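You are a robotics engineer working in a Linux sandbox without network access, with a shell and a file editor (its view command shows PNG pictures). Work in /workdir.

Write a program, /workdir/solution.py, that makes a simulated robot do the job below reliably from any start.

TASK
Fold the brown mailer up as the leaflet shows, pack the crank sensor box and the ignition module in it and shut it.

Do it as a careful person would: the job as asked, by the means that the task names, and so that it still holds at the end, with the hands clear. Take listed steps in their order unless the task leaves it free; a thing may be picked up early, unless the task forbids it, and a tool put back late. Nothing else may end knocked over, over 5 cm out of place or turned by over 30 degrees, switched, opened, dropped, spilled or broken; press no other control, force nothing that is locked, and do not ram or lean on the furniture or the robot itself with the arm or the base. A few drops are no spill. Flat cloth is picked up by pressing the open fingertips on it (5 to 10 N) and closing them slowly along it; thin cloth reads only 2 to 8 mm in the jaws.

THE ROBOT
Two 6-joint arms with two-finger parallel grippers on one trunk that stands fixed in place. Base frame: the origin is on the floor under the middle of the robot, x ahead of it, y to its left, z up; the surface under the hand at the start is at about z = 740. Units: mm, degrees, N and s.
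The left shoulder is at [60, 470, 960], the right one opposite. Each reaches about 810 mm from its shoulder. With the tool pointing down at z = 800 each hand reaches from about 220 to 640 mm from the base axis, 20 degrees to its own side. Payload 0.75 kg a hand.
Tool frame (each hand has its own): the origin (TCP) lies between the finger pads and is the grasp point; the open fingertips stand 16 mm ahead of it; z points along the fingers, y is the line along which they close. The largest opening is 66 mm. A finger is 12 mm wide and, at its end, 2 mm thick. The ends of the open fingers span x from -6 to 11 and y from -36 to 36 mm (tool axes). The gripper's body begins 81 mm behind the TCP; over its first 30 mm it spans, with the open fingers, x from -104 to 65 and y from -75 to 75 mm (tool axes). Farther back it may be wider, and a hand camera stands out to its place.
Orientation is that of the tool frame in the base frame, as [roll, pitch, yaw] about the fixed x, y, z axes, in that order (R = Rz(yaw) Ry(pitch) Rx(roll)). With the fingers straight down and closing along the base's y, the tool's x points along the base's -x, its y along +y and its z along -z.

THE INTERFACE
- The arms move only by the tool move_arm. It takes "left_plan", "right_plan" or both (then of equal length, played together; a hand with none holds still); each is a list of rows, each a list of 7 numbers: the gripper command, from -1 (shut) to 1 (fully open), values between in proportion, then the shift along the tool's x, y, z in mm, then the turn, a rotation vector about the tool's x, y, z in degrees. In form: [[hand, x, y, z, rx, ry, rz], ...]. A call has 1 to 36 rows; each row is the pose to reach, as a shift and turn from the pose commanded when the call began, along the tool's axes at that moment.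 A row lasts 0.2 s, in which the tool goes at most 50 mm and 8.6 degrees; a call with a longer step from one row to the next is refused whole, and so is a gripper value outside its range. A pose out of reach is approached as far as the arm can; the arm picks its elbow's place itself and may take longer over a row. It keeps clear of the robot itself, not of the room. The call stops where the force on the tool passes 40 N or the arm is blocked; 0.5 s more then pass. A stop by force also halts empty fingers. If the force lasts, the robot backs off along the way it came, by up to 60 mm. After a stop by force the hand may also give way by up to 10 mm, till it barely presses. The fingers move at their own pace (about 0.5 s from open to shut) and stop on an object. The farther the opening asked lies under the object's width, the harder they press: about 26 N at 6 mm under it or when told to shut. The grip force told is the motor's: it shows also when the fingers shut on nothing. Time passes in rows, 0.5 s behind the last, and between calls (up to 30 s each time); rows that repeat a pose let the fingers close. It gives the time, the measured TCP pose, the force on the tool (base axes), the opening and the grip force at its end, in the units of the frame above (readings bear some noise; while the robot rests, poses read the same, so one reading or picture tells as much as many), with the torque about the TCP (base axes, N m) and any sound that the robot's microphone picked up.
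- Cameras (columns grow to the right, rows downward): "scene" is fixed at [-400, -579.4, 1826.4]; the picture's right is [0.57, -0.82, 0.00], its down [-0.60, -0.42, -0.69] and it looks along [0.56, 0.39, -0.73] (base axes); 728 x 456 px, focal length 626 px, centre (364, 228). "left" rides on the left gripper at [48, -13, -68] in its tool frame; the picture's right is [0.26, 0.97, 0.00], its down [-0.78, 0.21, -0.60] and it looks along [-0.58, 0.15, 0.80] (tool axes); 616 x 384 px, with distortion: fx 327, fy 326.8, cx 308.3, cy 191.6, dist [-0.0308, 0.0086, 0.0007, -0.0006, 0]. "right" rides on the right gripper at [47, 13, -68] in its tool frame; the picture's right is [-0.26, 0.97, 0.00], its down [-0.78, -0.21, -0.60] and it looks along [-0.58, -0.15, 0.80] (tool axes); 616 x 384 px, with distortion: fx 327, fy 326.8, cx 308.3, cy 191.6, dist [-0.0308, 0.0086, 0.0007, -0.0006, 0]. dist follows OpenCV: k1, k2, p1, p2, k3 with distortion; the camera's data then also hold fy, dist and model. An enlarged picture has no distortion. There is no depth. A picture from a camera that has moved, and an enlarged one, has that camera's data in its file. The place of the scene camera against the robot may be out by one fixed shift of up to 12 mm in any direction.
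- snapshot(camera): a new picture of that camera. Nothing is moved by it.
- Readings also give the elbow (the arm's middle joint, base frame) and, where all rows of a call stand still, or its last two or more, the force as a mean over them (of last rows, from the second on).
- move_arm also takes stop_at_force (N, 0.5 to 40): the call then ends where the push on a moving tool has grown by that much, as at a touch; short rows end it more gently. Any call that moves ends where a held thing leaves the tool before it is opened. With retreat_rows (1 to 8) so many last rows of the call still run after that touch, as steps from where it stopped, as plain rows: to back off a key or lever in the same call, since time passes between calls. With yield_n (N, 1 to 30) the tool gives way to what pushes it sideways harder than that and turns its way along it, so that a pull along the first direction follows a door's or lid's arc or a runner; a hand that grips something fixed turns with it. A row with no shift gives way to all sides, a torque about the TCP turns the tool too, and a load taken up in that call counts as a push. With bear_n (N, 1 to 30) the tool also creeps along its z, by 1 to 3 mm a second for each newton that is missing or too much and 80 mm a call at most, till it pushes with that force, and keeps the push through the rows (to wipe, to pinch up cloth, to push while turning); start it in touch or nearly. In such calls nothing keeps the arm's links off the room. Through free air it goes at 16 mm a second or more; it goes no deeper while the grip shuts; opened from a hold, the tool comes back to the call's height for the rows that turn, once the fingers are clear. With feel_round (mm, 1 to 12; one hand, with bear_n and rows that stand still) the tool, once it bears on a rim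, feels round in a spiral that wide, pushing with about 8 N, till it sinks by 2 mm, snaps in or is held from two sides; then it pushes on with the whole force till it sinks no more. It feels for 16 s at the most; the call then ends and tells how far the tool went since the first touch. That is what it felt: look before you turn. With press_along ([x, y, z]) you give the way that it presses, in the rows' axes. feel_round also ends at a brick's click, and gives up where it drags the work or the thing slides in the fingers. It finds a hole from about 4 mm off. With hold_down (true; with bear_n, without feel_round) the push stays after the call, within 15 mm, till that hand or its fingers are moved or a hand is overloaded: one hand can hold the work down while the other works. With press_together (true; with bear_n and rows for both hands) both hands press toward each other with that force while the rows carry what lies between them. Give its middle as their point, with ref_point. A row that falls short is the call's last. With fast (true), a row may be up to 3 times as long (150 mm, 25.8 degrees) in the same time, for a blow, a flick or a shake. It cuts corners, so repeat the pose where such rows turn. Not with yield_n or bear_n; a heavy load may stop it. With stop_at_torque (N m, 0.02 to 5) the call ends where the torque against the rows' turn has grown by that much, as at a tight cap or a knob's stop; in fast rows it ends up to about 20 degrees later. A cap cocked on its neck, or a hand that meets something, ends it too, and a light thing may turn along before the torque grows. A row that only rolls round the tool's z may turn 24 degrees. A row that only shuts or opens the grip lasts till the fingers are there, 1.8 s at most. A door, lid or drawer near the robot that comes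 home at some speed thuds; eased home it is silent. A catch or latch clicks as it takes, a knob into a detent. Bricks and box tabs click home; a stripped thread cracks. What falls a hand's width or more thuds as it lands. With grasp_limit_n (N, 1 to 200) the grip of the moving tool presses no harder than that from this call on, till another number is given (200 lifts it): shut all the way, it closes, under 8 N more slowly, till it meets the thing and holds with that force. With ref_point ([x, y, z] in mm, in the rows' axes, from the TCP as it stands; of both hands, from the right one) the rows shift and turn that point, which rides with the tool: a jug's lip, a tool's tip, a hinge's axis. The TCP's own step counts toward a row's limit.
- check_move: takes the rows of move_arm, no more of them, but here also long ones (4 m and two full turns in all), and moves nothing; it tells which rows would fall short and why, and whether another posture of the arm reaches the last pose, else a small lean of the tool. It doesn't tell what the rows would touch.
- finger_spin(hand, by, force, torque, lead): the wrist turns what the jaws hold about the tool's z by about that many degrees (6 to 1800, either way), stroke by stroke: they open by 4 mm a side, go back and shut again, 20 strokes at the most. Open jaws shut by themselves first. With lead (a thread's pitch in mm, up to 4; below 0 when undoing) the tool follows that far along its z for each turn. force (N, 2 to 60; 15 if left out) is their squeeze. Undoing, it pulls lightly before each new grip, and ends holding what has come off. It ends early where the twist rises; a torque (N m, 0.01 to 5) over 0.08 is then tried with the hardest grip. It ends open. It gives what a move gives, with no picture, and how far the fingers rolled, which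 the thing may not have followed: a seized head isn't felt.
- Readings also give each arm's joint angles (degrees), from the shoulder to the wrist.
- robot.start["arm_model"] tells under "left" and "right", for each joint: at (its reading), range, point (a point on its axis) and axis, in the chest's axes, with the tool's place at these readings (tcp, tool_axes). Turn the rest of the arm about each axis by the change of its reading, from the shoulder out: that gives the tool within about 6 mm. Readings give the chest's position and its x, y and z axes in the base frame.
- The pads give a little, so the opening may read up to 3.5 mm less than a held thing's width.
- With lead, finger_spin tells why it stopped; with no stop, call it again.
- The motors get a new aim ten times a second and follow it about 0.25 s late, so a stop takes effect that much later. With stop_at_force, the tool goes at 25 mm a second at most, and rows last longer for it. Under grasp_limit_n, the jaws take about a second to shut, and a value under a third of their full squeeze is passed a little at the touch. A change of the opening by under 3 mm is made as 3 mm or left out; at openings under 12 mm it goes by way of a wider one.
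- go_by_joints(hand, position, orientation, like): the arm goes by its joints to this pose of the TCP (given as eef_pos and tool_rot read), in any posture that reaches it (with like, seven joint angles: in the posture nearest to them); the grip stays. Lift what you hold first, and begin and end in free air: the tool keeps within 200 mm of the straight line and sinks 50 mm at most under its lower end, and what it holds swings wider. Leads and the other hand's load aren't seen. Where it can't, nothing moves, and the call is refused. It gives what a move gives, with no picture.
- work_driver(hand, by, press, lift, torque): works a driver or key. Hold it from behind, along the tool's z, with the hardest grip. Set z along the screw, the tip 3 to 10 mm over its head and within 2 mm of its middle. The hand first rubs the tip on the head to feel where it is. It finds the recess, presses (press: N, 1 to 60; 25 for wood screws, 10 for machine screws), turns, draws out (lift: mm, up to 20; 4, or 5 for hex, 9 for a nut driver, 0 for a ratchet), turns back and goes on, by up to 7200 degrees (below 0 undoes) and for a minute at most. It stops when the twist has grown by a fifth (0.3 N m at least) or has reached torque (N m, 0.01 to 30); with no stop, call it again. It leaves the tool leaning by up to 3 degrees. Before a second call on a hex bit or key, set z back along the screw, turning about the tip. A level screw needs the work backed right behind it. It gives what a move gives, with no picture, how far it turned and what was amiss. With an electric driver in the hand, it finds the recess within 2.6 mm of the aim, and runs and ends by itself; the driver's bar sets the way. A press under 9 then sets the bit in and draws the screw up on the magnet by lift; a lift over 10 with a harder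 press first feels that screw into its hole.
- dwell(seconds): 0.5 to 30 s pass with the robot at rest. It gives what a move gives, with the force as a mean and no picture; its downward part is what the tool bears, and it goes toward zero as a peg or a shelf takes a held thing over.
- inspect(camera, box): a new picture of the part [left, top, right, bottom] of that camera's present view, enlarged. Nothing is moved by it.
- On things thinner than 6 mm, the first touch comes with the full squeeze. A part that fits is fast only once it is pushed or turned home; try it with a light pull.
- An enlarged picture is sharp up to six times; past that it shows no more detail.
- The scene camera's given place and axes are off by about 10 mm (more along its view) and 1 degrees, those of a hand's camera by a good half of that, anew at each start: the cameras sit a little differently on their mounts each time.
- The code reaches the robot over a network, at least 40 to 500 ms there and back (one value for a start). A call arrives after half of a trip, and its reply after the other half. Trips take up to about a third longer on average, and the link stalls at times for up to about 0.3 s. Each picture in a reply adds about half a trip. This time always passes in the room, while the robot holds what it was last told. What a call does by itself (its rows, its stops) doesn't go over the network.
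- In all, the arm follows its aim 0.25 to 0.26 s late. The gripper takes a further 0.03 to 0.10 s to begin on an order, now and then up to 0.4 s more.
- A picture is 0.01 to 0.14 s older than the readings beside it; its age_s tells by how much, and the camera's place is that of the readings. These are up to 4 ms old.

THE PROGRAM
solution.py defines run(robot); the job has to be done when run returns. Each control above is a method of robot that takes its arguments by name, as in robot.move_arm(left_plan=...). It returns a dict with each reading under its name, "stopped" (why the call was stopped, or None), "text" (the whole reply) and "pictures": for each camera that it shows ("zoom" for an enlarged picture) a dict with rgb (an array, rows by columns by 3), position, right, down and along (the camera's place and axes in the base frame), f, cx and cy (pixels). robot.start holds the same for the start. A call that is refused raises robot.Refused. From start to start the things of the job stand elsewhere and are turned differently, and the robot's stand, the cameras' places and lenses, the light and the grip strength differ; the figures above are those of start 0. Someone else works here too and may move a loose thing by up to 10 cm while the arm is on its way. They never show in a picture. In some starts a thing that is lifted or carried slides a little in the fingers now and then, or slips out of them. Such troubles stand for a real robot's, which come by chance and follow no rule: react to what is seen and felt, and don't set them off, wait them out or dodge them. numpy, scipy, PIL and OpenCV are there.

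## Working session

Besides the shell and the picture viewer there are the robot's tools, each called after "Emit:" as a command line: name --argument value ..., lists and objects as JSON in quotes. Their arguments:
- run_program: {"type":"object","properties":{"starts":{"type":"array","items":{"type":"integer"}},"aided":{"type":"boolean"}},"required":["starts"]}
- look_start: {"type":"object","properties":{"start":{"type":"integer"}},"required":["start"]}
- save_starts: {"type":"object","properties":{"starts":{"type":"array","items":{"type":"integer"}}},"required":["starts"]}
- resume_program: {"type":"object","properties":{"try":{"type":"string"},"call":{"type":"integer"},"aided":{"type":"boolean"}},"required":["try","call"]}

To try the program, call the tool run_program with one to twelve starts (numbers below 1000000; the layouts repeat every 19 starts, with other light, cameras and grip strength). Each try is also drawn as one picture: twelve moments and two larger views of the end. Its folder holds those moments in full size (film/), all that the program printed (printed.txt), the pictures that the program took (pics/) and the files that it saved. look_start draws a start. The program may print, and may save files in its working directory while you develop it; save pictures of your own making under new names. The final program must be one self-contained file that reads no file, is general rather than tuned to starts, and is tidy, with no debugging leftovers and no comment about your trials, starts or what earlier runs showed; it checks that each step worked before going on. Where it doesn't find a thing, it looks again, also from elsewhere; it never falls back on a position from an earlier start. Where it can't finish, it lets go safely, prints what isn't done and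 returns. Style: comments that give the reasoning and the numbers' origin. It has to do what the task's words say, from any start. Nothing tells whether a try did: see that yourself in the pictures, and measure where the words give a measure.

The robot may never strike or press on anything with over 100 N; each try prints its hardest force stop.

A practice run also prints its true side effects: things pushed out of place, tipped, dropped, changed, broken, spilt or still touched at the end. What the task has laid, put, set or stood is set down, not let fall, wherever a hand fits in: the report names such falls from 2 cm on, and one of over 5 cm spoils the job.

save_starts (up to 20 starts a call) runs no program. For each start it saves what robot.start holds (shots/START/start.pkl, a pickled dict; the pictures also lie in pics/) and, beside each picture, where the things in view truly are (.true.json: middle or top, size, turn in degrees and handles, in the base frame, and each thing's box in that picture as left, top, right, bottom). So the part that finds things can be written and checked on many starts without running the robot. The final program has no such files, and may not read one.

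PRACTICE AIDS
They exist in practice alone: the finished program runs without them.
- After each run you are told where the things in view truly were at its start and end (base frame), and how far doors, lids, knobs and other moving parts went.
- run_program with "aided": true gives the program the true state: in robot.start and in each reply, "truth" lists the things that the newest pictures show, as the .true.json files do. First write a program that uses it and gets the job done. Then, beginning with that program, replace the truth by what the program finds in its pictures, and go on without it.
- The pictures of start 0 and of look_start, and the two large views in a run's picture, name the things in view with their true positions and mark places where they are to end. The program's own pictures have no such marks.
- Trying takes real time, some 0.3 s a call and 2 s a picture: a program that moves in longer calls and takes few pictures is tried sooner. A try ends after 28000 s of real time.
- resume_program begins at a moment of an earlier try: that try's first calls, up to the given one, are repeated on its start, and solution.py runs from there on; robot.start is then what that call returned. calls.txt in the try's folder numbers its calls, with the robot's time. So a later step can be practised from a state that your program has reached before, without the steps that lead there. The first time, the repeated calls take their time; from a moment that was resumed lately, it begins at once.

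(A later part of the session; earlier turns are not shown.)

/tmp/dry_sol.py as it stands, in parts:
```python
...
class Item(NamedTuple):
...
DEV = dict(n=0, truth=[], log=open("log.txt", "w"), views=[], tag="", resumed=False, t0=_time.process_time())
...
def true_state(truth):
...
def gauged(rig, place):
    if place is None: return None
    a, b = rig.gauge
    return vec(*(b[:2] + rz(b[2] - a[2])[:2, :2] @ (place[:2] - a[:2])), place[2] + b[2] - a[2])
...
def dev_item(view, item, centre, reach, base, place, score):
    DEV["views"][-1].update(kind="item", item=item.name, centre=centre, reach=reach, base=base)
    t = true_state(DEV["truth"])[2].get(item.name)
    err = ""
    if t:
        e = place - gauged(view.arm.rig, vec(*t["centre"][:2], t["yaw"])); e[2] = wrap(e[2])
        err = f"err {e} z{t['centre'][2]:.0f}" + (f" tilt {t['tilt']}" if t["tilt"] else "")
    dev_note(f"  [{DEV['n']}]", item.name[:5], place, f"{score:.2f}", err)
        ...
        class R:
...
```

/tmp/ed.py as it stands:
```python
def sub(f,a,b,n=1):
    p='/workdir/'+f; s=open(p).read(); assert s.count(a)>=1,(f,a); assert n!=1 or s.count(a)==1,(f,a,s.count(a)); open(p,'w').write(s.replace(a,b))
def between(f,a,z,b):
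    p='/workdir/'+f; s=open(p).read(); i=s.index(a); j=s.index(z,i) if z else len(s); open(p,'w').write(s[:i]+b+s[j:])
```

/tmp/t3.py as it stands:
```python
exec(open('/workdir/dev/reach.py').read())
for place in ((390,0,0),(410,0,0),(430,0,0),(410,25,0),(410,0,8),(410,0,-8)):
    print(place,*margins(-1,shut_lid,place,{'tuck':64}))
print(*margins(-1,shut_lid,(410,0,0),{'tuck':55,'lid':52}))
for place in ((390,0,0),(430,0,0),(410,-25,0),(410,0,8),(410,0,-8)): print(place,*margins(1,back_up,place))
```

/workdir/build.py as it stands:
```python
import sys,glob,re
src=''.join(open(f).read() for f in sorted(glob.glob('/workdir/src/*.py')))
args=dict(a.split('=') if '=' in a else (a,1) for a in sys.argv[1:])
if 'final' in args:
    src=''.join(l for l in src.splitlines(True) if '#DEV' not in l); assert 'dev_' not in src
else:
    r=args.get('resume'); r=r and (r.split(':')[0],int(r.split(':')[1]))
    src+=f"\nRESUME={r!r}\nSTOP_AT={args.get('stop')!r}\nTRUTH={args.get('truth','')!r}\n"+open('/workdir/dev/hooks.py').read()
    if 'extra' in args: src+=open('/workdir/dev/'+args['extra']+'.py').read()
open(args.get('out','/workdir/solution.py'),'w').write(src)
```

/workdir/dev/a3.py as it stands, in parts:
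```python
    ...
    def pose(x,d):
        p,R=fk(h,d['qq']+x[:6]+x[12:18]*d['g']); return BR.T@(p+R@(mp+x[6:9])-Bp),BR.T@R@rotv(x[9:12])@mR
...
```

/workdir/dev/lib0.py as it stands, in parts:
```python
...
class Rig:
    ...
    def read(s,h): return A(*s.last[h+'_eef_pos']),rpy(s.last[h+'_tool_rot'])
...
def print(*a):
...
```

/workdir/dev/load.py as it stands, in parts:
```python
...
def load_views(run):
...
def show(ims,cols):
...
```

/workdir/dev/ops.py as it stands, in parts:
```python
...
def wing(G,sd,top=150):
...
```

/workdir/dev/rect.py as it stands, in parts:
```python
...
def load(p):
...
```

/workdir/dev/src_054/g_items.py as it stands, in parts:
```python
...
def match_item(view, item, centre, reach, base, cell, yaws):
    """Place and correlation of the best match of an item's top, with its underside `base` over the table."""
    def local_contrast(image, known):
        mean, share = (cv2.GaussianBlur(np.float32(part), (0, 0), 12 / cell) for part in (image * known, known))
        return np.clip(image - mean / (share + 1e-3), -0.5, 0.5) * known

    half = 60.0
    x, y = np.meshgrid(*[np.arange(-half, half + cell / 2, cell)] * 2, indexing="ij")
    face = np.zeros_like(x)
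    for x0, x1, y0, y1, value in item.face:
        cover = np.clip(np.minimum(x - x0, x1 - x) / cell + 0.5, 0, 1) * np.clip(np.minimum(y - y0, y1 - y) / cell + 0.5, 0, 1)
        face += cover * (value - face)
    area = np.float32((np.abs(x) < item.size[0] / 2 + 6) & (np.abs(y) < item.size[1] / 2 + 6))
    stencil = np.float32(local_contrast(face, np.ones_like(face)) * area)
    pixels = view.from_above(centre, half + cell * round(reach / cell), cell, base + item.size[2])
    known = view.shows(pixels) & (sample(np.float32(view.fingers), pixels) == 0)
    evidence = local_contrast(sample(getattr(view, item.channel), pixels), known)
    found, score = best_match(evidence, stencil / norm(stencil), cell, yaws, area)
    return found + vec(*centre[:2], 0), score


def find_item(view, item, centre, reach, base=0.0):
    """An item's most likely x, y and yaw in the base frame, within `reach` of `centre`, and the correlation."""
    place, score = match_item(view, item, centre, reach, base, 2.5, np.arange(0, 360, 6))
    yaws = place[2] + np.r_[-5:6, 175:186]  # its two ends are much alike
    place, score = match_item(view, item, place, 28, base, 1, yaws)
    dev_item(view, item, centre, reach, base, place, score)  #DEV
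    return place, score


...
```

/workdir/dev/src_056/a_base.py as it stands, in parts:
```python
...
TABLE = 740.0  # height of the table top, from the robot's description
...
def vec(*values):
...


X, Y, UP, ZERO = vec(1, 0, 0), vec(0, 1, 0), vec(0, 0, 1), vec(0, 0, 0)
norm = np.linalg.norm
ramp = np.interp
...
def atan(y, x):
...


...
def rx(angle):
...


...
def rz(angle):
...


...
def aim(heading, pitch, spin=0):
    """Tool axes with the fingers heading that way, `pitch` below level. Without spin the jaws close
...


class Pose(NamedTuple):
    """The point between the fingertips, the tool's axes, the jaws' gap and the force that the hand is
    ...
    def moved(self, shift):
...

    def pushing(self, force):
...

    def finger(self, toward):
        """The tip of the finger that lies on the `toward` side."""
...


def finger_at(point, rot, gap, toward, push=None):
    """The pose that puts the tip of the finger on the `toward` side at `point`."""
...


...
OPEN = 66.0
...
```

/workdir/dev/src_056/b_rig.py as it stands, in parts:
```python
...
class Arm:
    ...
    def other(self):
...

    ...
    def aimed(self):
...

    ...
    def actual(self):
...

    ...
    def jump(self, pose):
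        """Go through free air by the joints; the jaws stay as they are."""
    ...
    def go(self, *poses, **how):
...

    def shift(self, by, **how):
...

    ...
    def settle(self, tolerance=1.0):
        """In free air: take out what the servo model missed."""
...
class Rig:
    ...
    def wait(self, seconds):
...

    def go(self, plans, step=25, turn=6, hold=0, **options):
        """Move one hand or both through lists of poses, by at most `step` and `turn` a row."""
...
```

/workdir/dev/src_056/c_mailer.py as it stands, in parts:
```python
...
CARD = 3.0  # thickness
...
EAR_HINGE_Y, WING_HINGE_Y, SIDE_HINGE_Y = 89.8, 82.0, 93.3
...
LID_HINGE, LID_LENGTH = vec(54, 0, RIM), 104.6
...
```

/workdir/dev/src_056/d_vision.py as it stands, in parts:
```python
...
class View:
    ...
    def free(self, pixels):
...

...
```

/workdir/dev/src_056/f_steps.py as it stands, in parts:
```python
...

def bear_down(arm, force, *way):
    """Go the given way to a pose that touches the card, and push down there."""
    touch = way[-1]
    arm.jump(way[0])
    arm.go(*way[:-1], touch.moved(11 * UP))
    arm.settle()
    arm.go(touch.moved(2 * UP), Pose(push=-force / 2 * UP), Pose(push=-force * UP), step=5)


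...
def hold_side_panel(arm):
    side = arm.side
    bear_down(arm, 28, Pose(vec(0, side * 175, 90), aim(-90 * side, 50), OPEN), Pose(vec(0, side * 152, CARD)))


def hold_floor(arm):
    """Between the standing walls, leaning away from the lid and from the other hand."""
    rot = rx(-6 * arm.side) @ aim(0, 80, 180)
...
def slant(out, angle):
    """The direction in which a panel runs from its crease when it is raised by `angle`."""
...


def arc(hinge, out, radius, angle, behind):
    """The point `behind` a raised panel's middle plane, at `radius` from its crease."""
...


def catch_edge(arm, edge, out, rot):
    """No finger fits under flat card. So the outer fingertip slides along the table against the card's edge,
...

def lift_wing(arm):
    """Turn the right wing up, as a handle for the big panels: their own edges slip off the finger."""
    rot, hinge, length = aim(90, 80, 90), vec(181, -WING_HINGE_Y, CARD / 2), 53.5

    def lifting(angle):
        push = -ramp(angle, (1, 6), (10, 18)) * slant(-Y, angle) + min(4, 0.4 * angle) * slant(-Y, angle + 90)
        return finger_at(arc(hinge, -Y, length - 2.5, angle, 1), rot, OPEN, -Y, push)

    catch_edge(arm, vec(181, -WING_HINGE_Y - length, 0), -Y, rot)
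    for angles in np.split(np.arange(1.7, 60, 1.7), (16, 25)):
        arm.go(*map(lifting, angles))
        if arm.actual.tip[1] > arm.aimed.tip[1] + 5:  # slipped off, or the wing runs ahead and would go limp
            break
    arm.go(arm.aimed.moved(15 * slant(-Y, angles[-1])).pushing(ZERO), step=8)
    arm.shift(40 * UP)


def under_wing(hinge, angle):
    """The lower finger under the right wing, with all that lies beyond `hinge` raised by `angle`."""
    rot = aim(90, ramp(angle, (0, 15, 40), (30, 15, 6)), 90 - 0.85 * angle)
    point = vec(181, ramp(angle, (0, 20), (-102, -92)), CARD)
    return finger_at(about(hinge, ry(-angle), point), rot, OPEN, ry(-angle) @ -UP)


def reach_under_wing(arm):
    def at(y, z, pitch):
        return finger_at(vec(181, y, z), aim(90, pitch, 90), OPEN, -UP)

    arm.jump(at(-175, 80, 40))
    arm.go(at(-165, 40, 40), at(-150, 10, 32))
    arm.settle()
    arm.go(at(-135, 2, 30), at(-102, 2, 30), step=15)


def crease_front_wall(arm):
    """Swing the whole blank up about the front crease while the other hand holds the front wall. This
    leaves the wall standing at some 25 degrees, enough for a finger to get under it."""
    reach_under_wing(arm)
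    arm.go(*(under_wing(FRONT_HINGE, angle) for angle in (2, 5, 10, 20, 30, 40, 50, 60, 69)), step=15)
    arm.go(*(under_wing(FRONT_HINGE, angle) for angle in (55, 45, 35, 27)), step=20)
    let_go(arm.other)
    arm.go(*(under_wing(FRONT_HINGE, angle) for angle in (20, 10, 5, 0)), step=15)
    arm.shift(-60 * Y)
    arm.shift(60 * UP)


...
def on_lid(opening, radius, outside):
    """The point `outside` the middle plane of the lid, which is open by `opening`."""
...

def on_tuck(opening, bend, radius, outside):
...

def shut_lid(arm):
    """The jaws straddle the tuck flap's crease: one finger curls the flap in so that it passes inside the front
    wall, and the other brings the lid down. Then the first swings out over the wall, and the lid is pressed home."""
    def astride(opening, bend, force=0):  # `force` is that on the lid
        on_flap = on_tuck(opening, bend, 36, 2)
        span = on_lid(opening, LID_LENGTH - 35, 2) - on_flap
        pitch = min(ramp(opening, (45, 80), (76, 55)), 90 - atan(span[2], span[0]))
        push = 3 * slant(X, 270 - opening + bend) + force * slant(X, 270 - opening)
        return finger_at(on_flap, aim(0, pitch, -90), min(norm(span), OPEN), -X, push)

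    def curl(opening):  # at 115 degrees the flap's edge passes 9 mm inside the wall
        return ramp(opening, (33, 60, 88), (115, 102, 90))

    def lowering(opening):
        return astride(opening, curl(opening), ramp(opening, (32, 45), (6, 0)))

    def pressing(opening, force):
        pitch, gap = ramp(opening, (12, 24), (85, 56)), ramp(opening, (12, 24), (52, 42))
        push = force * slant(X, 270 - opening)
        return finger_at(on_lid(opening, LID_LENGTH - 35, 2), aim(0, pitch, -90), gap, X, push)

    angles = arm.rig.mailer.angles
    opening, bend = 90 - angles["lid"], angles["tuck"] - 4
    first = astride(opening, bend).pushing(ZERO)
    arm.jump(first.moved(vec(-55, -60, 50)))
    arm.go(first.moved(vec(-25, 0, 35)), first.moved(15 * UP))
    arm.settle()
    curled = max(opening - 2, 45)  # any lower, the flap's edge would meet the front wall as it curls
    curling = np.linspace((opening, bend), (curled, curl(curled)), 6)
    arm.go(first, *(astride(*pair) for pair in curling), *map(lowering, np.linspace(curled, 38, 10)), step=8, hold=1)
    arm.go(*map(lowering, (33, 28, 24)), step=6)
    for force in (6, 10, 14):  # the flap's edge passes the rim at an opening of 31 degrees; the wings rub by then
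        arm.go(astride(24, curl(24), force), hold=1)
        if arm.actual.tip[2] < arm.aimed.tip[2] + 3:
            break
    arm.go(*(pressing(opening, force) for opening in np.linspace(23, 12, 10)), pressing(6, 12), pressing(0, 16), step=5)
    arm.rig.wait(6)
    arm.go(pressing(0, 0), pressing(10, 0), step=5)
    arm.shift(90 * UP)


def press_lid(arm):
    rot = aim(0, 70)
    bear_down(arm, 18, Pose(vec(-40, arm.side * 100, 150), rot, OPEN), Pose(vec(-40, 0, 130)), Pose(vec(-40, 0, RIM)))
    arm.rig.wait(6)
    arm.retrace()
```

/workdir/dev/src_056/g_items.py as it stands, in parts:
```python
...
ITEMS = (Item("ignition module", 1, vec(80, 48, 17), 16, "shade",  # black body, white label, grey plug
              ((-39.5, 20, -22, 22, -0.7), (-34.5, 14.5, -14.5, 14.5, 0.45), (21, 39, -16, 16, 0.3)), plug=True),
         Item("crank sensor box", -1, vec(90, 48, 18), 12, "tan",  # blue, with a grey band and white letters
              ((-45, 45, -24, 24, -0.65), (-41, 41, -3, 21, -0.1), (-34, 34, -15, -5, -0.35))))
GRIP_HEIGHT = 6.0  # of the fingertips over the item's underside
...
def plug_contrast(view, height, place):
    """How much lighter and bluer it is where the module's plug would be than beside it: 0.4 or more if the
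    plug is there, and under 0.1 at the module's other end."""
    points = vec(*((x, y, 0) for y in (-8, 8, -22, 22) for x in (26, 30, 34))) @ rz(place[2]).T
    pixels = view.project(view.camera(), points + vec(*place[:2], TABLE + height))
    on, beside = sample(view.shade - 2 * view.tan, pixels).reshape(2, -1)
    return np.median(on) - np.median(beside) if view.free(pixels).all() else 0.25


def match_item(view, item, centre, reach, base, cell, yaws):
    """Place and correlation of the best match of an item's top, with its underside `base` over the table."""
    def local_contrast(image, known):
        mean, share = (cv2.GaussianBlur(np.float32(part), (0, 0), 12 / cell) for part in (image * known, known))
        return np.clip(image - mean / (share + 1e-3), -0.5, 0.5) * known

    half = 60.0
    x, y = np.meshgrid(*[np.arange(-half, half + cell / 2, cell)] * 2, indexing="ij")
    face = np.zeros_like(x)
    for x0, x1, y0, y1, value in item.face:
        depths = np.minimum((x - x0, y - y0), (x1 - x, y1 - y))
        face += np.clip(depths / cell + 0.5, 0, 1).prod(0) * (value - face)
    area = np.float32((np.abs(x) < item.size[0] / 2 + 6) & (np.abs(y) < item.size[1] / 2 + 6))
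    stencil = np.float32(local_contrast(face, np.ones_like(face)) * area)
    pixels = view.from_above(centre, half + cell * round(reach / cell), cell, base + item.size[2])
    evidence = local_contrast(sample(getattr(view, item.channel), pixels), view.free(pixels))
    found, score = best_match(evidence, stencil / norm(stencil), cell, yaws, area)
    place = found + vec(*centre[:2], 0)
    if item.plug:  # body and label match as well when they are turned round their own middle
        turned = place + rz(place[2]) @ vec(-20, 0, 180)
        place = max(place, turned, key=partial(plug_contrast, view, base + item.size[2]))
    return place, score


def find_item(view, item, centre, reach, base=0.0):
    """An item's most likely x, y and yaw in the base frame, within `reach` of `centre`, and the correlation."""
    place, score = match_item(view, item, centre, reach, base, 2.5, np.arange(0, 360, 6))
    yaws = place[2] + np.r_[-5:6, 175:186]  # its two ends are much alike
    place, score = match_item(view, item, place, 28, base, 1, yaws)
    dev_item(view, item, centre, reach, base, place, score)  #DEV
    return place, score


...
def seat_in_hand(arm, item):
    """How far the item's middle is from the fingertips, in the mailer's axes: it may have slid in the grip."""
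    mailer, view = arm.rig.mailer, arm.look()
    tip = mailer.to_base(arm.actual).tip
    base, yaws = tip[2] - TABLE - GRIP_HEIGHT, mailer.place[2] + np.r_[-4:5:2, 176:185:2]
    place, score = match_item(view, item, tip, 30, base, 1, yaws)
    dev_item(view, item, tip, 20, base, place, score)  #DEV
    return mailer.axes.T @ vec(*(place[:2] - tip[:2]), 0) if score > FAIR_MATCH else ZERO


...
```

```bash
cd /workdir && A="lid,tuck flap"; python3 dev/mv2.py 056_start2 553 558 r "$A"; python3 dev/mv2.py 056_start2 581 585 r "$A"; python3 dev/mv2.py 056_start6 568 573 r "$A"; for s in 5 7 9 10 13 14; do echo $s; python3 dev/mv2.py 056_start$s 500 640 r "$A" | grep -A1 "aim -1[89] -\?0 10[0-9]"; done | cut -c1-120
cat > /tmp/t5.py <<'P'
exec(open('/workdir/dev/load.py').read())
V={v['n']:v for v in load_views('056_start11')}
ims=[]
for n in (59,63,75,78):
    v=V[n]; w=v['make'](); p=vec(329,414,263); t=p+rz(p[2])@vec(-20,0,180)
    print(n,plug_contrast(w,17,p),plug_contrast(w,17,t)); ims.append(w.lens['rgb'][0:260,150:450])
show(ims,4)
P
python3 /tmp/t5.py
```

```text
553 move t973 | r aim 43 -0 220 off 1 0 -2 F 1 2 0 w66 || l=1 tf=64 bw@58 -1 1  
554 move t979 | r aim -19 -0 102 off -9 11 18 F -7 -2 9 w43 || l=52 tf=66 bw@78 15 1  
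555 move t980 | r aim -26 -0 83 off -5 5 -2 F -1 1 3 w41 || l=71 tf=77 bw@74 17 1  
556 move t981 | r aim -26 -0 83 off -5 5 -2 F -1 2 3 w41 || l=71 tf=77 bw@74 17 1  
557 move t985 | r aim -42 0 64 off -4 1 1 F -3 -2 20 w52 || l=87 tf=42 bw@68 16 1  
558 dwel t991 | r aim -42 0 64 off -3 1 1 F -5 -4 20 w52 || l=87 tf=36 bw@68 16 1  
581 move t1024 | r aim -34 -0 144 off 1 1 -1 F 4 6 -1 w66 || l=54 tf=52 bw@58 -1 1  
582 move t1028 | r aim -19 -0 102 off -4 2 -6 F 2 5 -0 w42 || l=64 tf=95 bw@63 4 1  
583 move t1030 | r aim -26 -0 83 off -6 4 -7 F 0 4 -1 w41 || l=73 tf=90 bw@65 5 1  
584 move t1031 | r aim -26 -0 83 off -6 4 -7 F 1 3 -1 w41 || l=73 tf=90 bw@65 5 1  
585 move t1034 | r aim -42 0 64 off -3 2 1 F -4 -1 19 w52 || l=87 tf=45 bw@64 6 1  
568 move t1172 | r aim 45 -0 222 off 0 -0 -1 F -2 -6 -1 w66 || l=0 tf=63 bw@59 -0 1  
569 move t1178 | r aim -19 -0 102 off -5 8 8 F -1 2 3 w42 || l=54 tf=75 bw@76 14 1  
570 move t1180 | r aim -26 -0 83 off -6 0 -9 F -1 1 1 w42 || l=76 tf=78 bw@74 14 1  
571 move t1182 | r aim -26 -0 83 off -6 -0 -9 F -1 0 2 w42 || l=76 tf=78 bw@74 14 1  
572 move t1185 | r aim -42 0 64 off -3 0 2 F -3 -1 22 w52 || l=87 tf=41 bw@71 15 1  
573 dwel t1192 | r aim -42 0 64 off -3 0 1 F -4 -2 20 w52 || l=87 tf=35 bw@71 15 1  
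5
561 move t1129 | r aim -19 -0 102 off 5 -1 6 F -1 1 2 w42 || l=42 tf=119 bw@55 -4 1 stopped in row 27 (right hand): the 
562 move t1130 | r aim -19 -0 102 off 5 0 5 F 3 3 4 w42 || l=43 tf=120 bw@55 -4 1  
563 move t1132 | r aim -26 -0 83 off 4 -0 15 F 0 -2 2 w42 || l=51 tf=118 bw@55 -4 2 stopped in row 4 (right hand): the h
7
557 move t1172 | r aim -19 -0 102 off 4 -1 3 F 2 4 5 w42 || l=44 tf=118 bw@54 -3 1  
558 move t1174 | r aim -26 -0 83 off -2 -1 -0 F 0 -0 4 w42 || l=64 tf=114 bw@54 -3 1  
9
583 move t968 | r aim -19 -0 102 off -0 -0 2 F 1 3 6 w43 || l=48 tf=114 bw@59 -1 1  
584 move t969 | r aim -26 -0 83 off -4 0 -5 F 0 3 2 w43 || l=68 tf=109 bw@60 -1 1  
10
560 move t954 | r aim -19 -0 102 off 1 0 2 F 1 3 4 w41 || l=47 tf=118 bw@60 -6 1  
561 move t955 | r aim -26 -0 83 off -3 -0 -3 F -1 1 3 w41 || l=66 tf=115 bw@60 -6 1  
13
609 move t1010 | r aim -19 0 102 off 3 -2 3 F 2 4 4 w42 || l=45 tf=118 bw@55 4 1  
610 move t1011 | r aim -26 0 83 off -3 -2 -4 F 1 4 1 w42 || l=67 tf=113 bw@56 4 1  
14
573 move t1030 | r aim -19 -0 102 off 4 0 1 F 3 3 4 w42 || l=45 tf=119 bw@60 -3 1  
574 move t1032 | r aim -26 -0 83 off -1 -0 -6 F 2 2 2 w42 || l=67 tf=114 bw@60 -3 1  
59 0.23845288591799552 0.25
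63 0.25 -0.01598628356723797
75 0.26053825083251425 0.25
78 0.16858364693715178 0.25
```

View /tmp/m.png

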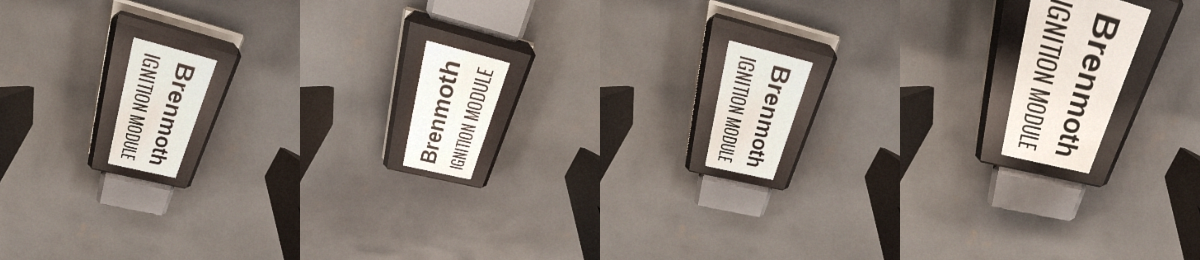

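```bash
cd /workdir && cat > /tmp/t6.py <<'P'
exec(open('/workdir/dev/load.py').read())
for d in sorted(glob.glob('/workdir/runs/05[46]*')):
    M=pickle.load(open(d+'/moves.pkl','rb')); V=pickle.load(open(d+'/views.pkl','rb')); rig=types.SimpleNamespace(gauge=V[-1]['gauge'])
    o=[]
    for n,tag,c,r,g,p in M:
        if tag=='roll in the left side' and g[-1][0][3][2]<-19 and g[-1][0][0][2]>790:
            t=gauged(rig,true_state(r['truth'])[0])
            if t is not None: o.append((rz(-t[2])@(g[-1][1][0]-vec(*t[:2],740)),r['right_ft_force'][2],t))
    if o: print(d[-11:],o[0][0],o[0][1],'end',o[-1][0],o[-1][1],'moved',o[-1][2]-o[0][2])
P
python3 /tmp/t6.py; python3 dev/mv2.py 056_start2 553 555 l;  python3 dev/mv2.py 056_start2 581 583 l; python3 dev/mv2.py 056_start9 582 584 l;  python3 dev/mv2.py 056_start8 133 147 r "right lid wing" | grep -v go_b;  python3 dev/mv2.py 056_start8 185 189 r "right lid wing,back wall,lid"
```

```text
/054_start0 [-14.  -90.1  66.1] 21.8 end [-13.7 -90.1  66. ] 19.6 moved [ 0.  -0.7  0. ]
/054_start1 [-13.3 -89.9  67. ] 19.8 end [-12.9 -89.6  67. ] 17.2 moved [ 1.1 -0.8 -0.8]
054_start12 [-12.2 -93.2  66.3] 20.6 end [-12.3 -92.7  65.8] 19.4 moved [ 1.  -1.2 -0.6]
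/054_start3 [-15.5 -91.1  67.8] 18.3 end [-15.5 -90.   68. ] 19.4 moved [ 2.  -2.  -1.2]
/054_start4 [-13.3 -96.5  63.3] 17.0 end [-14.  -95.8  63.1] 15.2 moved [ 1.  -1.3  0. ]
056_start10 [-16.9 -89.2  68.7] 20.7 end [-16.7 -88.7  68.6] 21.4 moved [ 1.1 -0.7 -0.8]
056_start13 [-13.2 -89.7  67.5] 18.6 end [-14.1 -88.7  67.5] 19.9 moved [ 2.1 -1.3 -0.8]
056_start14 [-12.1 -94.2  62.9] 15.0 end [-12.9 -93.9  62.5] 16.6 moved [ 2.  -2.5 -0.6]
/056_start2 [-15.9 -89.5  65.8] 16.1 end [-16.  -88.6  65.7] 17.8 moved [ 1.  -1.5 -0.6]
/056_start5 [-12.8 -88.6  69.2] 23.4 end [-13.1 -88.   69. ] 21.3 moved [ 1.  -1.2 -0.6]
/056_start6 [-12.7 -92.6  66. ] 21.5 end [-12.7 -92.6  65.9] 20.0 moved [ 1.  -0.5 -0.6]
/056_start7 [-15.9 -93.6  64.5] 16.6 end [-15.3 -93.9  64.3] 17.3 moved [ 1.1  0.  -0.8]
/056_start9 [-16.9 -87.7  68.6] 19.2 end [-17.  -87.5  68.4] 21.2 moved [ 2.  -1.  -1.2]
553 move t973 | l aim 64 38 48 off 1 1 -4 F 6 -3 -3 w0  
554 move t979 | l aim 64 38 48 off 14 10 -2 F 9 -2 -2 w0  
555 move t980 | l aim 64 38 48 off 8 5 -1 F 7 -3 -3 w0  
581 move t1024 | l aim 61 41 48 off 1 2 -3 F 3 -3 -3 w0  
582 move t1028 | l aim 61 41 48 off 4 2 -2 F 4 -3 -2 w0  
583 move t1030 | l aim 61 41 48 off 4 2 -2 F 5 -3 -2 w0  
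582 move t961 | l aim 64 39 48 off 1 3 -6 F 7 -4 -3 w0  
583 move t968 | l aim 64 39 48 off 0 2 -6 F 6 -3 -2 w0  
584 move t969 | l aim 64 39 48 off 0 2 -6 F 6 -2 -2 w0  
133 move t175 | r aim 181 -112 15 off 0 -0 0 F -6 -4 2 w66 || rlw=0 bw@54 2 2  
134 move t178 | r aim 181 -101 6 off 0 0 2 F -7 -15 0 w66 || rlw=2 bw@54 2 2  
135 move t182 | r aim 181 -95 30 off 2 -3 -8 F 1 -12 1 w66 || rlw=17 bw@55 2 2  
136 move t184 | r aim 181 -87 41 off -31 38 -7 F -5 -4 1 w66 || rlw=3 bw@55 2 2  
137 move t185 | r aim 181 -99 51 off 3 -5 -7 F 6 4 -2 w66 || rlw=3 bw@55 2 2  
138 move t186 | r aim 181 -99 91 off 3 -6 -6 F -0 0 -2 w66 || rlw=3 bw@55 2 2  
142 move t192 | r aim 181 -112 15 off -1 2 4 F 1 0 1 w66 || rlw=3 bw@55 3 2  
143 move t193 | r aim 181 -112 15 off 1 -0 0 F 1 1 1 w66 || rlw=3 bw@55 3 2  
144 move t196 | r aim 181 -101 6 off -0 2 0 F -3 -10 -0 w66 || rlw=4 bw@55 3 2  
145 move t199 | r aim 181 -95 30 off 0 -1 -9 F -0 -13 0 w66 || rlw=20 bw@55 3 2  
146 move t202 | r aim 181 -87 41 off -24 29 -7 F -3 -4 1 w66 || rlw=71 bw@55 3 2  
147 move t203 | r aim 181 -99 51 off 2 -4 -6 F 6 4 -2 w66 || rlw=34 bw@55 3 2  
185 move t264 | r aim 181 -132 38 off 2 1 1 F 0 0 0 w66 || rlw=34 bw=-0 l=0 bw@55 -0 2  
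186 move t265 | r aim 181 -132 38 off 1 0 1 F 0 0 1 w66 || rlw=34 bw=-0 l=0 bw@55 -0 2  
187 move t266 | r aim 181 -132 38 off -2 -1 -1 F 4 1 -1 w66 || rlw=34 bw=-0 l=0 bw@55 -0 2  
188 move t268 | r aim 181 -85 31 off -0 -1 -0 F -4 -2 2 w66 || rlw=34 bw=-0 l=0 bw@55 -0 2  
189 move t273 | r aim -32 -92 113 off 0 -2 -2 F 0 -1 2 w66 || bw=1 bw@55 1 2  
```

```bash
cd /workdir && cat > /tmp/t7.py <<'P'
exec(open('/workdir/dev/load.py').read())
np.set_printoptions(precision=0)
for d in sorted(glob.glob('/workdir/runs/05[46]*')):
    M=pickle.load(open(d+'/moves.pkl','rb')); V=pickle.load(open(d+'/views.pkl','rb')); rig=types.SimpleNamespace(gauge=V[-1]['gauge'])
    s=d[-11:]; t=None; last=''
    for n,tag,c,r,g,p in M:
        pl,an,T=true_state(r.get('truth',[]))
        if pl is not None and rig.gauge: t=gauged(rig,pl)
        if tag=='lift the wing':
            last=an.get(('wing',-1),last)
            if norm(g[-1][0][3])>1:
                f=[rz(-t[2])@(Pose(*k)._replace(gap=66).finger(-Y)-vec(*t[:2],740))-vec(181,-82,1.5) for k in g[-1]]
                F=rz(-t[2])@r['right_ft_force']
                s+=f" | {atan(f[0][2],-f[0][1]):.0f}: a{atan(f[1][2],-f[1][1]):.0f} r{norm(f[1][1:]):.0f} w{an.get(('wing',-1),-9):.0f} F{F[1]:.0f}"
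    print(s,'rest',last)
P
python3 /tmp/t7.py
```

```text
/054_start0 | -1: a-2 r52 w-0 F-8 | 40: a31 r52 w31 F-12 rest 10.9
/054_start1 | -1: a-2 r54 w0 F-14 | 40: a58 r41 w9 F-3 rest 8.9
054_start12 | -1: a-1 r54 w0 F-13 | 39: a55 r40 w4 F-2 | -1: a-0 r53 w4 F-13 | 39: a48 r46 w55 F-8 rest 25.3
/054_start2 rest 
/054_start3 | -1: a-2 r53 w0 F-10 | 40: a59 r41 w10 F-3 rest 9.5
/054_start4 | -1: a-1 r52 w0 F-8 | 40: a56 r42 w8 F-4 rest 8.3
056_start10 | -1: a-2 r54 w0 F-11 | 25: a18 r54 w20 F-14 | 40: a28 r54 w29 F-16 | 57: a37 r53 w39 F-17 rest 15.4
056_start11 rest 
056_start13 | -1: a-1 r52 w1 F-12 | 25: a18 r51 w19 F-10 | 40: a35 r51 w35 F-16 | 57: a40 r51 w40 F-17 rest 16.4
056_start14 | -1: a0 r51 w2 F-12 | 26: a16 r50 w16 F-12 | 41: a38 r50 w37 F-17 | 58: a43 r50 w42 F-17 rest 17.7
/056_start2 | -1: a-2 r52 w1 F-15 | 25: a15 r52 w17 F-12 | 40: a27 r52 w28 F-15 | 57: a37 r51 w38 F-17 rest 14.7
/056_start5 | -1: a-1 r52 w0 F-9 | 26: a14 r51 w15 F-14 | 42: a27 r51 w27 F-20 | 59: a40 r52 w39 F-19 rest 15.4
/056_start6 | -1: a-0 r53 w1 F-11 | 25: a25 r53 w26 F-14 | 40: a46 r53 w47 F-14 | 56: a52 r53 w53 F-13 rest 25.0
/056_start7 | -1: a-1 r53 w2 F-12 | 25: a16 r53 w18 F-14 | 40: a34 r53 w36 F-17 | 57: a43 r53 w45 F-18 rest 18.9
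/056_start8 | -1: a1 r53 w2 F-15 | 25: a15 r52 w17 F-12 | 40: a85 r26 w3 F-4 | -1: a-2 r52 w4 F-10 | 25: a15 r51 w20 F-13 | 40: a65 r28 w71 F-4 rest 33.7
/056_start9 | -1: a1 r51 w3 F-14 | 25: a18 r51 w18 F-15 | 40: a32 r52 w33 F-17 | 57: a35 r51 w35 F-17 rest 14.1
```

```bash
cd /workdir && python3 - <<'P'
exec(open('dev/ed.py').read())
between('src/f_steps.py','def shut_lid(arm):','def press_lid','''def shut_lid(arm):
    """The jaws straddle the tuck flap's crease: one finger curls the flap in so that it passes inside the front
    wall, and the other brings the lid down. Then the first swings out over the wall, and the lid is pressed home."""
    def in_line(point, pitch, gap, toward, push):  # with the hand that backs the box, which would else turn
        return finger_at(point + BACKING_Y * Y, rx(16) @ aim(0, pitch, -90), gap, toward, push)

    def astride(opening, bend, on_flap=4, on_top=0):
        point = on_tuck(opening, bend, 33, 2)
        span = on_lid(opening, LID_LENGTH - 35, 2) - point
        pitch = min(ramp(opening, (50, 85), (80, 58)), 90 - atan(span[2], span[0]))
        gap = min(norm(span) + ramp(opening, (45, 60), (0, 25)), OPEN)  # the far finger must not catch on the crease
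        return in_line(point, pitch, gap, -X, on_flap * slant(X, 270 - opening + bend) - on_top * UP)

    def pressing(opening, force):
        pitch, gap = ramp(opening, (14, 25), (85, 55)), ramp(opening, (14, 25), (52, 39))
        return in_line(on_lid(opening, LID_LENGTH - 35, 2), pitch, gap, X, -force * UP)

    def curl(opening):  # at 118 degrees the flap's edge passes 11 mm inside the wall
        return ramp(opening, (40, 60, 88), (118, 104, 90))

    def from_hinge(pose):
        return norm((pose.finger(-X) - LID_HINGE)[::2])

    angles, backing = arm.rig.mailer.angles, arm.other.actual.tip[0]
    opening, bend = 90 - angles["lid"], angles["tuck"] - 4
    first = astride(opening, bend, 0)
    arm.jump(first.moved(vec(-55, -80, 50)))
    arm.go(first.moved(vec(-25, 0, 35)), first.moved(15 * UP))
    arm.settle()
    curled = max(opening - 2, 50)  # any lower, the flap's edge might meet the front wall as it curls
    curling = np.linspace((opening, bend), (curled, curl(curled)), 6)
    lowering = [(opening, curl(opening)) for opening in np.linspace(curled, 40, 10)]
    arm.go(first, *(astride(*pair) for pair in (*curling, *lowering)), step=8)
    for on_flap in (4, 7, 10, 13):  # both arms give way, so push till the flap is really bent
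        arm.go(astride(40, 118, on_flap), hold=1)
        if from_hinge(arm.actual) + arm.other.actual.tip[0] - backing < from_hinge(arm.aimed) + 1:
            break
    for on_top in (5, 9, 13):  # the flap's edge passes the rim at an opening of 31 degrees; the wings rub by then
        arm.go(astride(25, 118, on_flap, on_top), step=4, hold=1)
        if arm.actual.tip[2] < arm.aimed.tip[2] + 3:
            break
    arm.go(*(pressing(opening, on_top) for opening in range(24, 13, -1)), pressing(6, 12), pressing(0, 16), step=5)
    arm.rig.wait(6)
    arm.go(pressing(0, 0), pressing(10, 0), step=5)
    arm.shift(vec(0, -30, 90))


''')
sub('src/f_steps.py','''    side = arm.side
    arm.jump(Pose(vec(75, side * 190, 110), aim(-112 * side, 42, -90 * side)))
    arm.go(Pose(gap=0), Pose(vec(74, side * 130, 55)), Pose(vec(70, side * 40, 48)))
    arm.settle()
    arm.go(Pose(vec(61, side * 40, 48)), step=4)
''','''    arm.jump(Pose(vec(75, 190, 110), aim(-112, 42, -90)))
    arm.go(Pose(gap=0), Pose(vec(74, 130, 55)), Pose(vec(70, BACKING_Y, 50)))
    arm.settle()
    arm.go(Pose(vec(60, BACKING_Y, 50)), step=4)
''')
sub('src/f_steps.py','def bear_down(arm, force, *way):','''BACKING_Y = 40  # how near its middle the left hand can get behind the box


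def bear_down(arm, force, *way):''')
between('src/f_steps.py','def lift_wing(arm):','def under_wing','''def wedge(y, z, pitch=30):
    """The lower finger as a wedge, in line with the right wing."""
    return finger_at(vec(181, y, z), aim(90, pitch, 90), OPEN, -UP, ZERO)


def lift_wing(arm):
    """Turn the right wing up, as a handle for the big panels: their own edges slip off the finger. Friction
    takes it just far enough to leave a gap; then a finger wedges under it."""
    rot, hinge, length = aim(90, 80, 90), vec(181, -WING_HINGE_Y, CARD / 2), 53.5

    def lifting(angle):
        push = -ramp(angle, (1, 6), (10, 18)) * slant(-Y, angle) + min(4, 0.4 * angle) * slant(-Y, angle + 90)
        return finger_at(arc(hinge, -Y, length - 2.5, angle, 1), rot, OPEN, -Y, push)

    catch_edge(arm, vec(181, -WING_HINGE_Y - length, 0), -Y, rot)
    for angles in np.split(np.arange(1.7, 55, 1.7), range(12, 32, 4)):
        arm.go(*map(lifting, angles))
        _, y, z = arm.actual.finger(-Y) - hinge
        if atan(z, -y) > 27:  # it also reads so once the edge has slipped off
            break
    arm.go(arm.aimed.moved(15 * slant(-Y, angles[-1])).pushing(ZERO), step=8)
    arm.shift(40 * UP)
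    reach_under_wing(arm, -118)
    arm.go(*(wedge(*arc(hinge, -Y, 36, angle, 1.5)[1:]).pushing(3 * UP) for angle in range(10, 46, 5)), hold=2)
    arm.go(wedge(-165, 40, 40), step=12)


''')
between('src/f_steps.py','def reach_under_wing(arm):','def crease_front_wall','''def reach_under_wing(arm, y=-102):
    arm.jump(wedge(-175, 80, 40))
    arm.go(wedge(-165, 40, 40), wedge(-155, 10, 32))
    arm.settle()
    arm.go(wedge(-148, 1).pushing(-2 * UP), wedge(-128, 1).pushing(-2 * UP), wedge(y, 2), step=8)


''')
# ---- items
sub('src/g_items.py','''    """How much lighter and bluer it is where the module's plug would be than beside it: 0.4 or more if the
    plug is there, and under 0.1 at the module's other end."""''','''    """How much lighter and bluer it is where the module's plug would be than beside it: 0.2 or more if the
    plug is there, and under 0.07 at the module's other end."""''')
sub('src/g_items.py','return np.median(on) - np.median(beside) if view.free(pixels).all() else 0.25','return np.clip(np.median(on) - np.median(beside), 0, 0.4) if view.free(pixels).all() else 0.12')
sub('src/g_items.py','''    place = found + vec(*centre[:2], 0)
    if item.plug:  # body and label match as well when they are turned round their own middle
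        turned = place + rz(place[2]) @ vec(-20, 0, 180)
        place = max(place, turned, key=partial(plug_contrast, view, base + item.size[2]))
    return place, score
''','''    return found + vec(*centre[:2], 0), score


def match_closely(view, item, place, base):
    """Refine a rough place, trying the item both ways round: its two ends are much alike."""
    def merit(match):
        return match[1] + (0.3 * plug_contrast(view, base + item.size[2], match[0]) if item.plug else 0)

    return max((match_item(view, item, place, 30, base, 1, place[2] + turn + np.arange(-5, 6)) for turn in (0, 180)),
               key=merit)
''')
sub('src/g_items.py','''    yaws = place[2] + np.r_[-5:6, 175:186]  # its two ends are much alike
    place, score = match_item(view, item, place, 28, base, 1, yaws)
''','''    place, score = match_closely(view, item, place, base)
''')
sub('src/g_items.py','''    base, yaws = tip[2] - TABLE - GRIP_HEIGHT, mailer.place[2] + np.r_[-4:5:2, 176:185:2]
    place, score = match_item(view, item, tip, 30, base, 1, yaws)
    dev_item(view, item, tip, 20, base, place, score)  #DEV''','''    place, score = match_closely(view, item, vec(*tip[:2], mailer.place[2]), tip[2] - TABLE - GRIP_HEIGHT)
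    dev_item(view, item, tip, 20, tip[2] - TABLE - GRIP_HEIGHT, place, score)  #DEV''')
P
python3 /tmp/t3.py | head -7; python3 dev/dry2.py 12 fast=1 | grep -i "shut\|calls\|BLOCK\|FAIL\|Error\|Trace\|lift the"
cat > /tmp/t1.py <<'P'
exec(open('/workdir/dev/load.py').read())
import multiprocessing as mp
cv2.setNumThreads(1)
A=ITEMS[0]; B=A._replace(face=A.face+((-32,13,-10,-4.5,0.0),(-30,10,1.5,7,0.0))); C=A._replace(face=A.face+((-32,13,-10,-4.5,0.2),(-30,10,1.5,7,0.2)))
def one(run):
    out=[]
    for v in load_views(run):
        if v.get('kind')!='item' or v['item']!='ignition module': continue
        w=v['make'](); rig=w.arm.rig; t=true_state(v['truth'])[2].get(v['item'])
        if not t or (run=='056_start11' and v['n']>82): continue
        T=gauged(rig,vec(*t['centre'][:2],t['yaw'])); s=[v['reach']*v['side']]
        for item in (A,B,C):
            a=match_item(w,item,T,28,v['base'],1,T[2]+np.r_[-1:2]); b=match_item(w,item,T,28,v['base'],1,T[2]+np.r_[179:182])
            s+=[a[1],a[1]-b[1],a[1]-b[1]+.3*(plug_contrast(w,v['base']+17,a[0])-plug_contrast(w,v['base']+17,b[0]))]
        out.append(s)
    return out
with mp.Pool(2) as P: R=np.array(sum(P.map(one,[os.path.basename(d) for d in glob.glob('/workdir/runs/05[46]*')]),[]))
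np.set_printoptions(precision=2)
for k in (260,120,20,-75): G=R[R[:,0]==k,1:]; print(k,len(G),G.min(0),np.median(G,0))
P
python3 /tmp/t1.py
```

```text
(390, 0, 0) True [ 57.  16.  56. -39.  40. -34.] [68. 45. 85.  5. 61.  8.] 560 
(410, 0, 0) True [ 56.  18.  51. -37.  40. -35.] [66. 47. 83.  5. 63.  5.] 570 
(430, 0, 0) True [ 54.  20.  45. -36.  40. -37.] [64. 49. 79.  6. 65.  1.] 580 
(410, 25, 0) True [ 57.  22.  37. -35.  43. -33.] [67. 52. 76.  5. 67.  2.] 590 
(410, 0, 8) True [ 54.  17.  54. -35.  33. -46.] [65. 46. 84.  8. 63. -3.] 565 
(410, 0, -8) True [ 57.  20.  47. -38.  47. -25.] [67. 48. 80.  2. 67. 11.] 576 
True [ 56.  19.  57. -37.  40. -35.] [66. 47. 91.  5. 63.  5.] 558 
The mailer is folded, packed and shut.
12 calls 509 t 929
LIFT THE WING | r fin/table 4@12:115
260 52 [ 0. -0. -0.  0. -0. -0.  0. -0. -0.] [0.65 0.03 0.15 0.62 0.06 0.18 0.64 0.05 0.17]
120 51 [0.7  0.01 0.03 0.71 0.05 0.09 0.72 0.04 0.06] [0.77 0.03 0.12 0.77 0.08 0.17 0.78 0.06 0.15]
20 13 [ 0.54 -0.01  0.04  0.53  0.01  0.08  0.54 -0.    0.06] [0.58 0.02 0.1  0.6  0.07 0.14 0.6  0.05 0.12]
-75 13 [ 0.62 -0.01  0.11  0.58  0.02  0.14  0.6   0.01  0.13] [0.7  0.06 0.18 0.66 0.09 0.21 0.69 0.08 0.19]
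```

```bash
cd /workdir && ls && wc -l src/* && cat dev/ed.py && cat build.py
```

```text
build.py
dev
lg.sh
log.txt
mk.sh
mont.py
pics
runs
shots
solution.py
src
start0
  188 src/a_base.py
  234 src/b_rig.py
  140 src/c_mailer.py
  202 src/d_vision.py
  244 src/e_survey.py
  483 src/f_steps.py
  220 src/g_items.py
  157 src/h_run.py
 1868 total
def sub(f,a,b,n=1):
    p='/workdir/'+f; s=open(p).read(); assert s.count(a)>=1,(f,a); assert n!=1 or s.count(a)==1,(f,a,s.count(a)); open(p,'w').write(s.replace(a,b))
def between(f,a,z,b):
    p='/workdir/'+f; s=open(p).read(); i=s.index(a); j=s.index(z,i) if z else len(s); open(p,'w').write(s[:i]+b+s[j:])
import sys,glob,re
src=''.join(open(f).read() for f in sorted(glob.glob('/workdir/src/*.py')))
args=dict(a.split('=') if '=' in a else (a,1) for a in sys.argv[1:])
if 'final' in args:
    src=''.join(l for l in src.splitlines(True) if '#DEV' not in l); assert 'dev_' not in src
else:
    r=args.get('resume'); r=r and (r.split(':')[0],int(r.split(':')[1]))
    src+=f"\nRESUME={r!r}\nSTOP_AT={args.get('stop')!r}\nTRUTH={args.get('truth','')!r}\n"+open('/workdir/dev/hooks.py').read()
    if 'extra' in args: src+=open('/workdir/dev/'+args['extra']+'.py').read()
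open(args.get('out','/workdir/solution.py'),'w').write(src)
```

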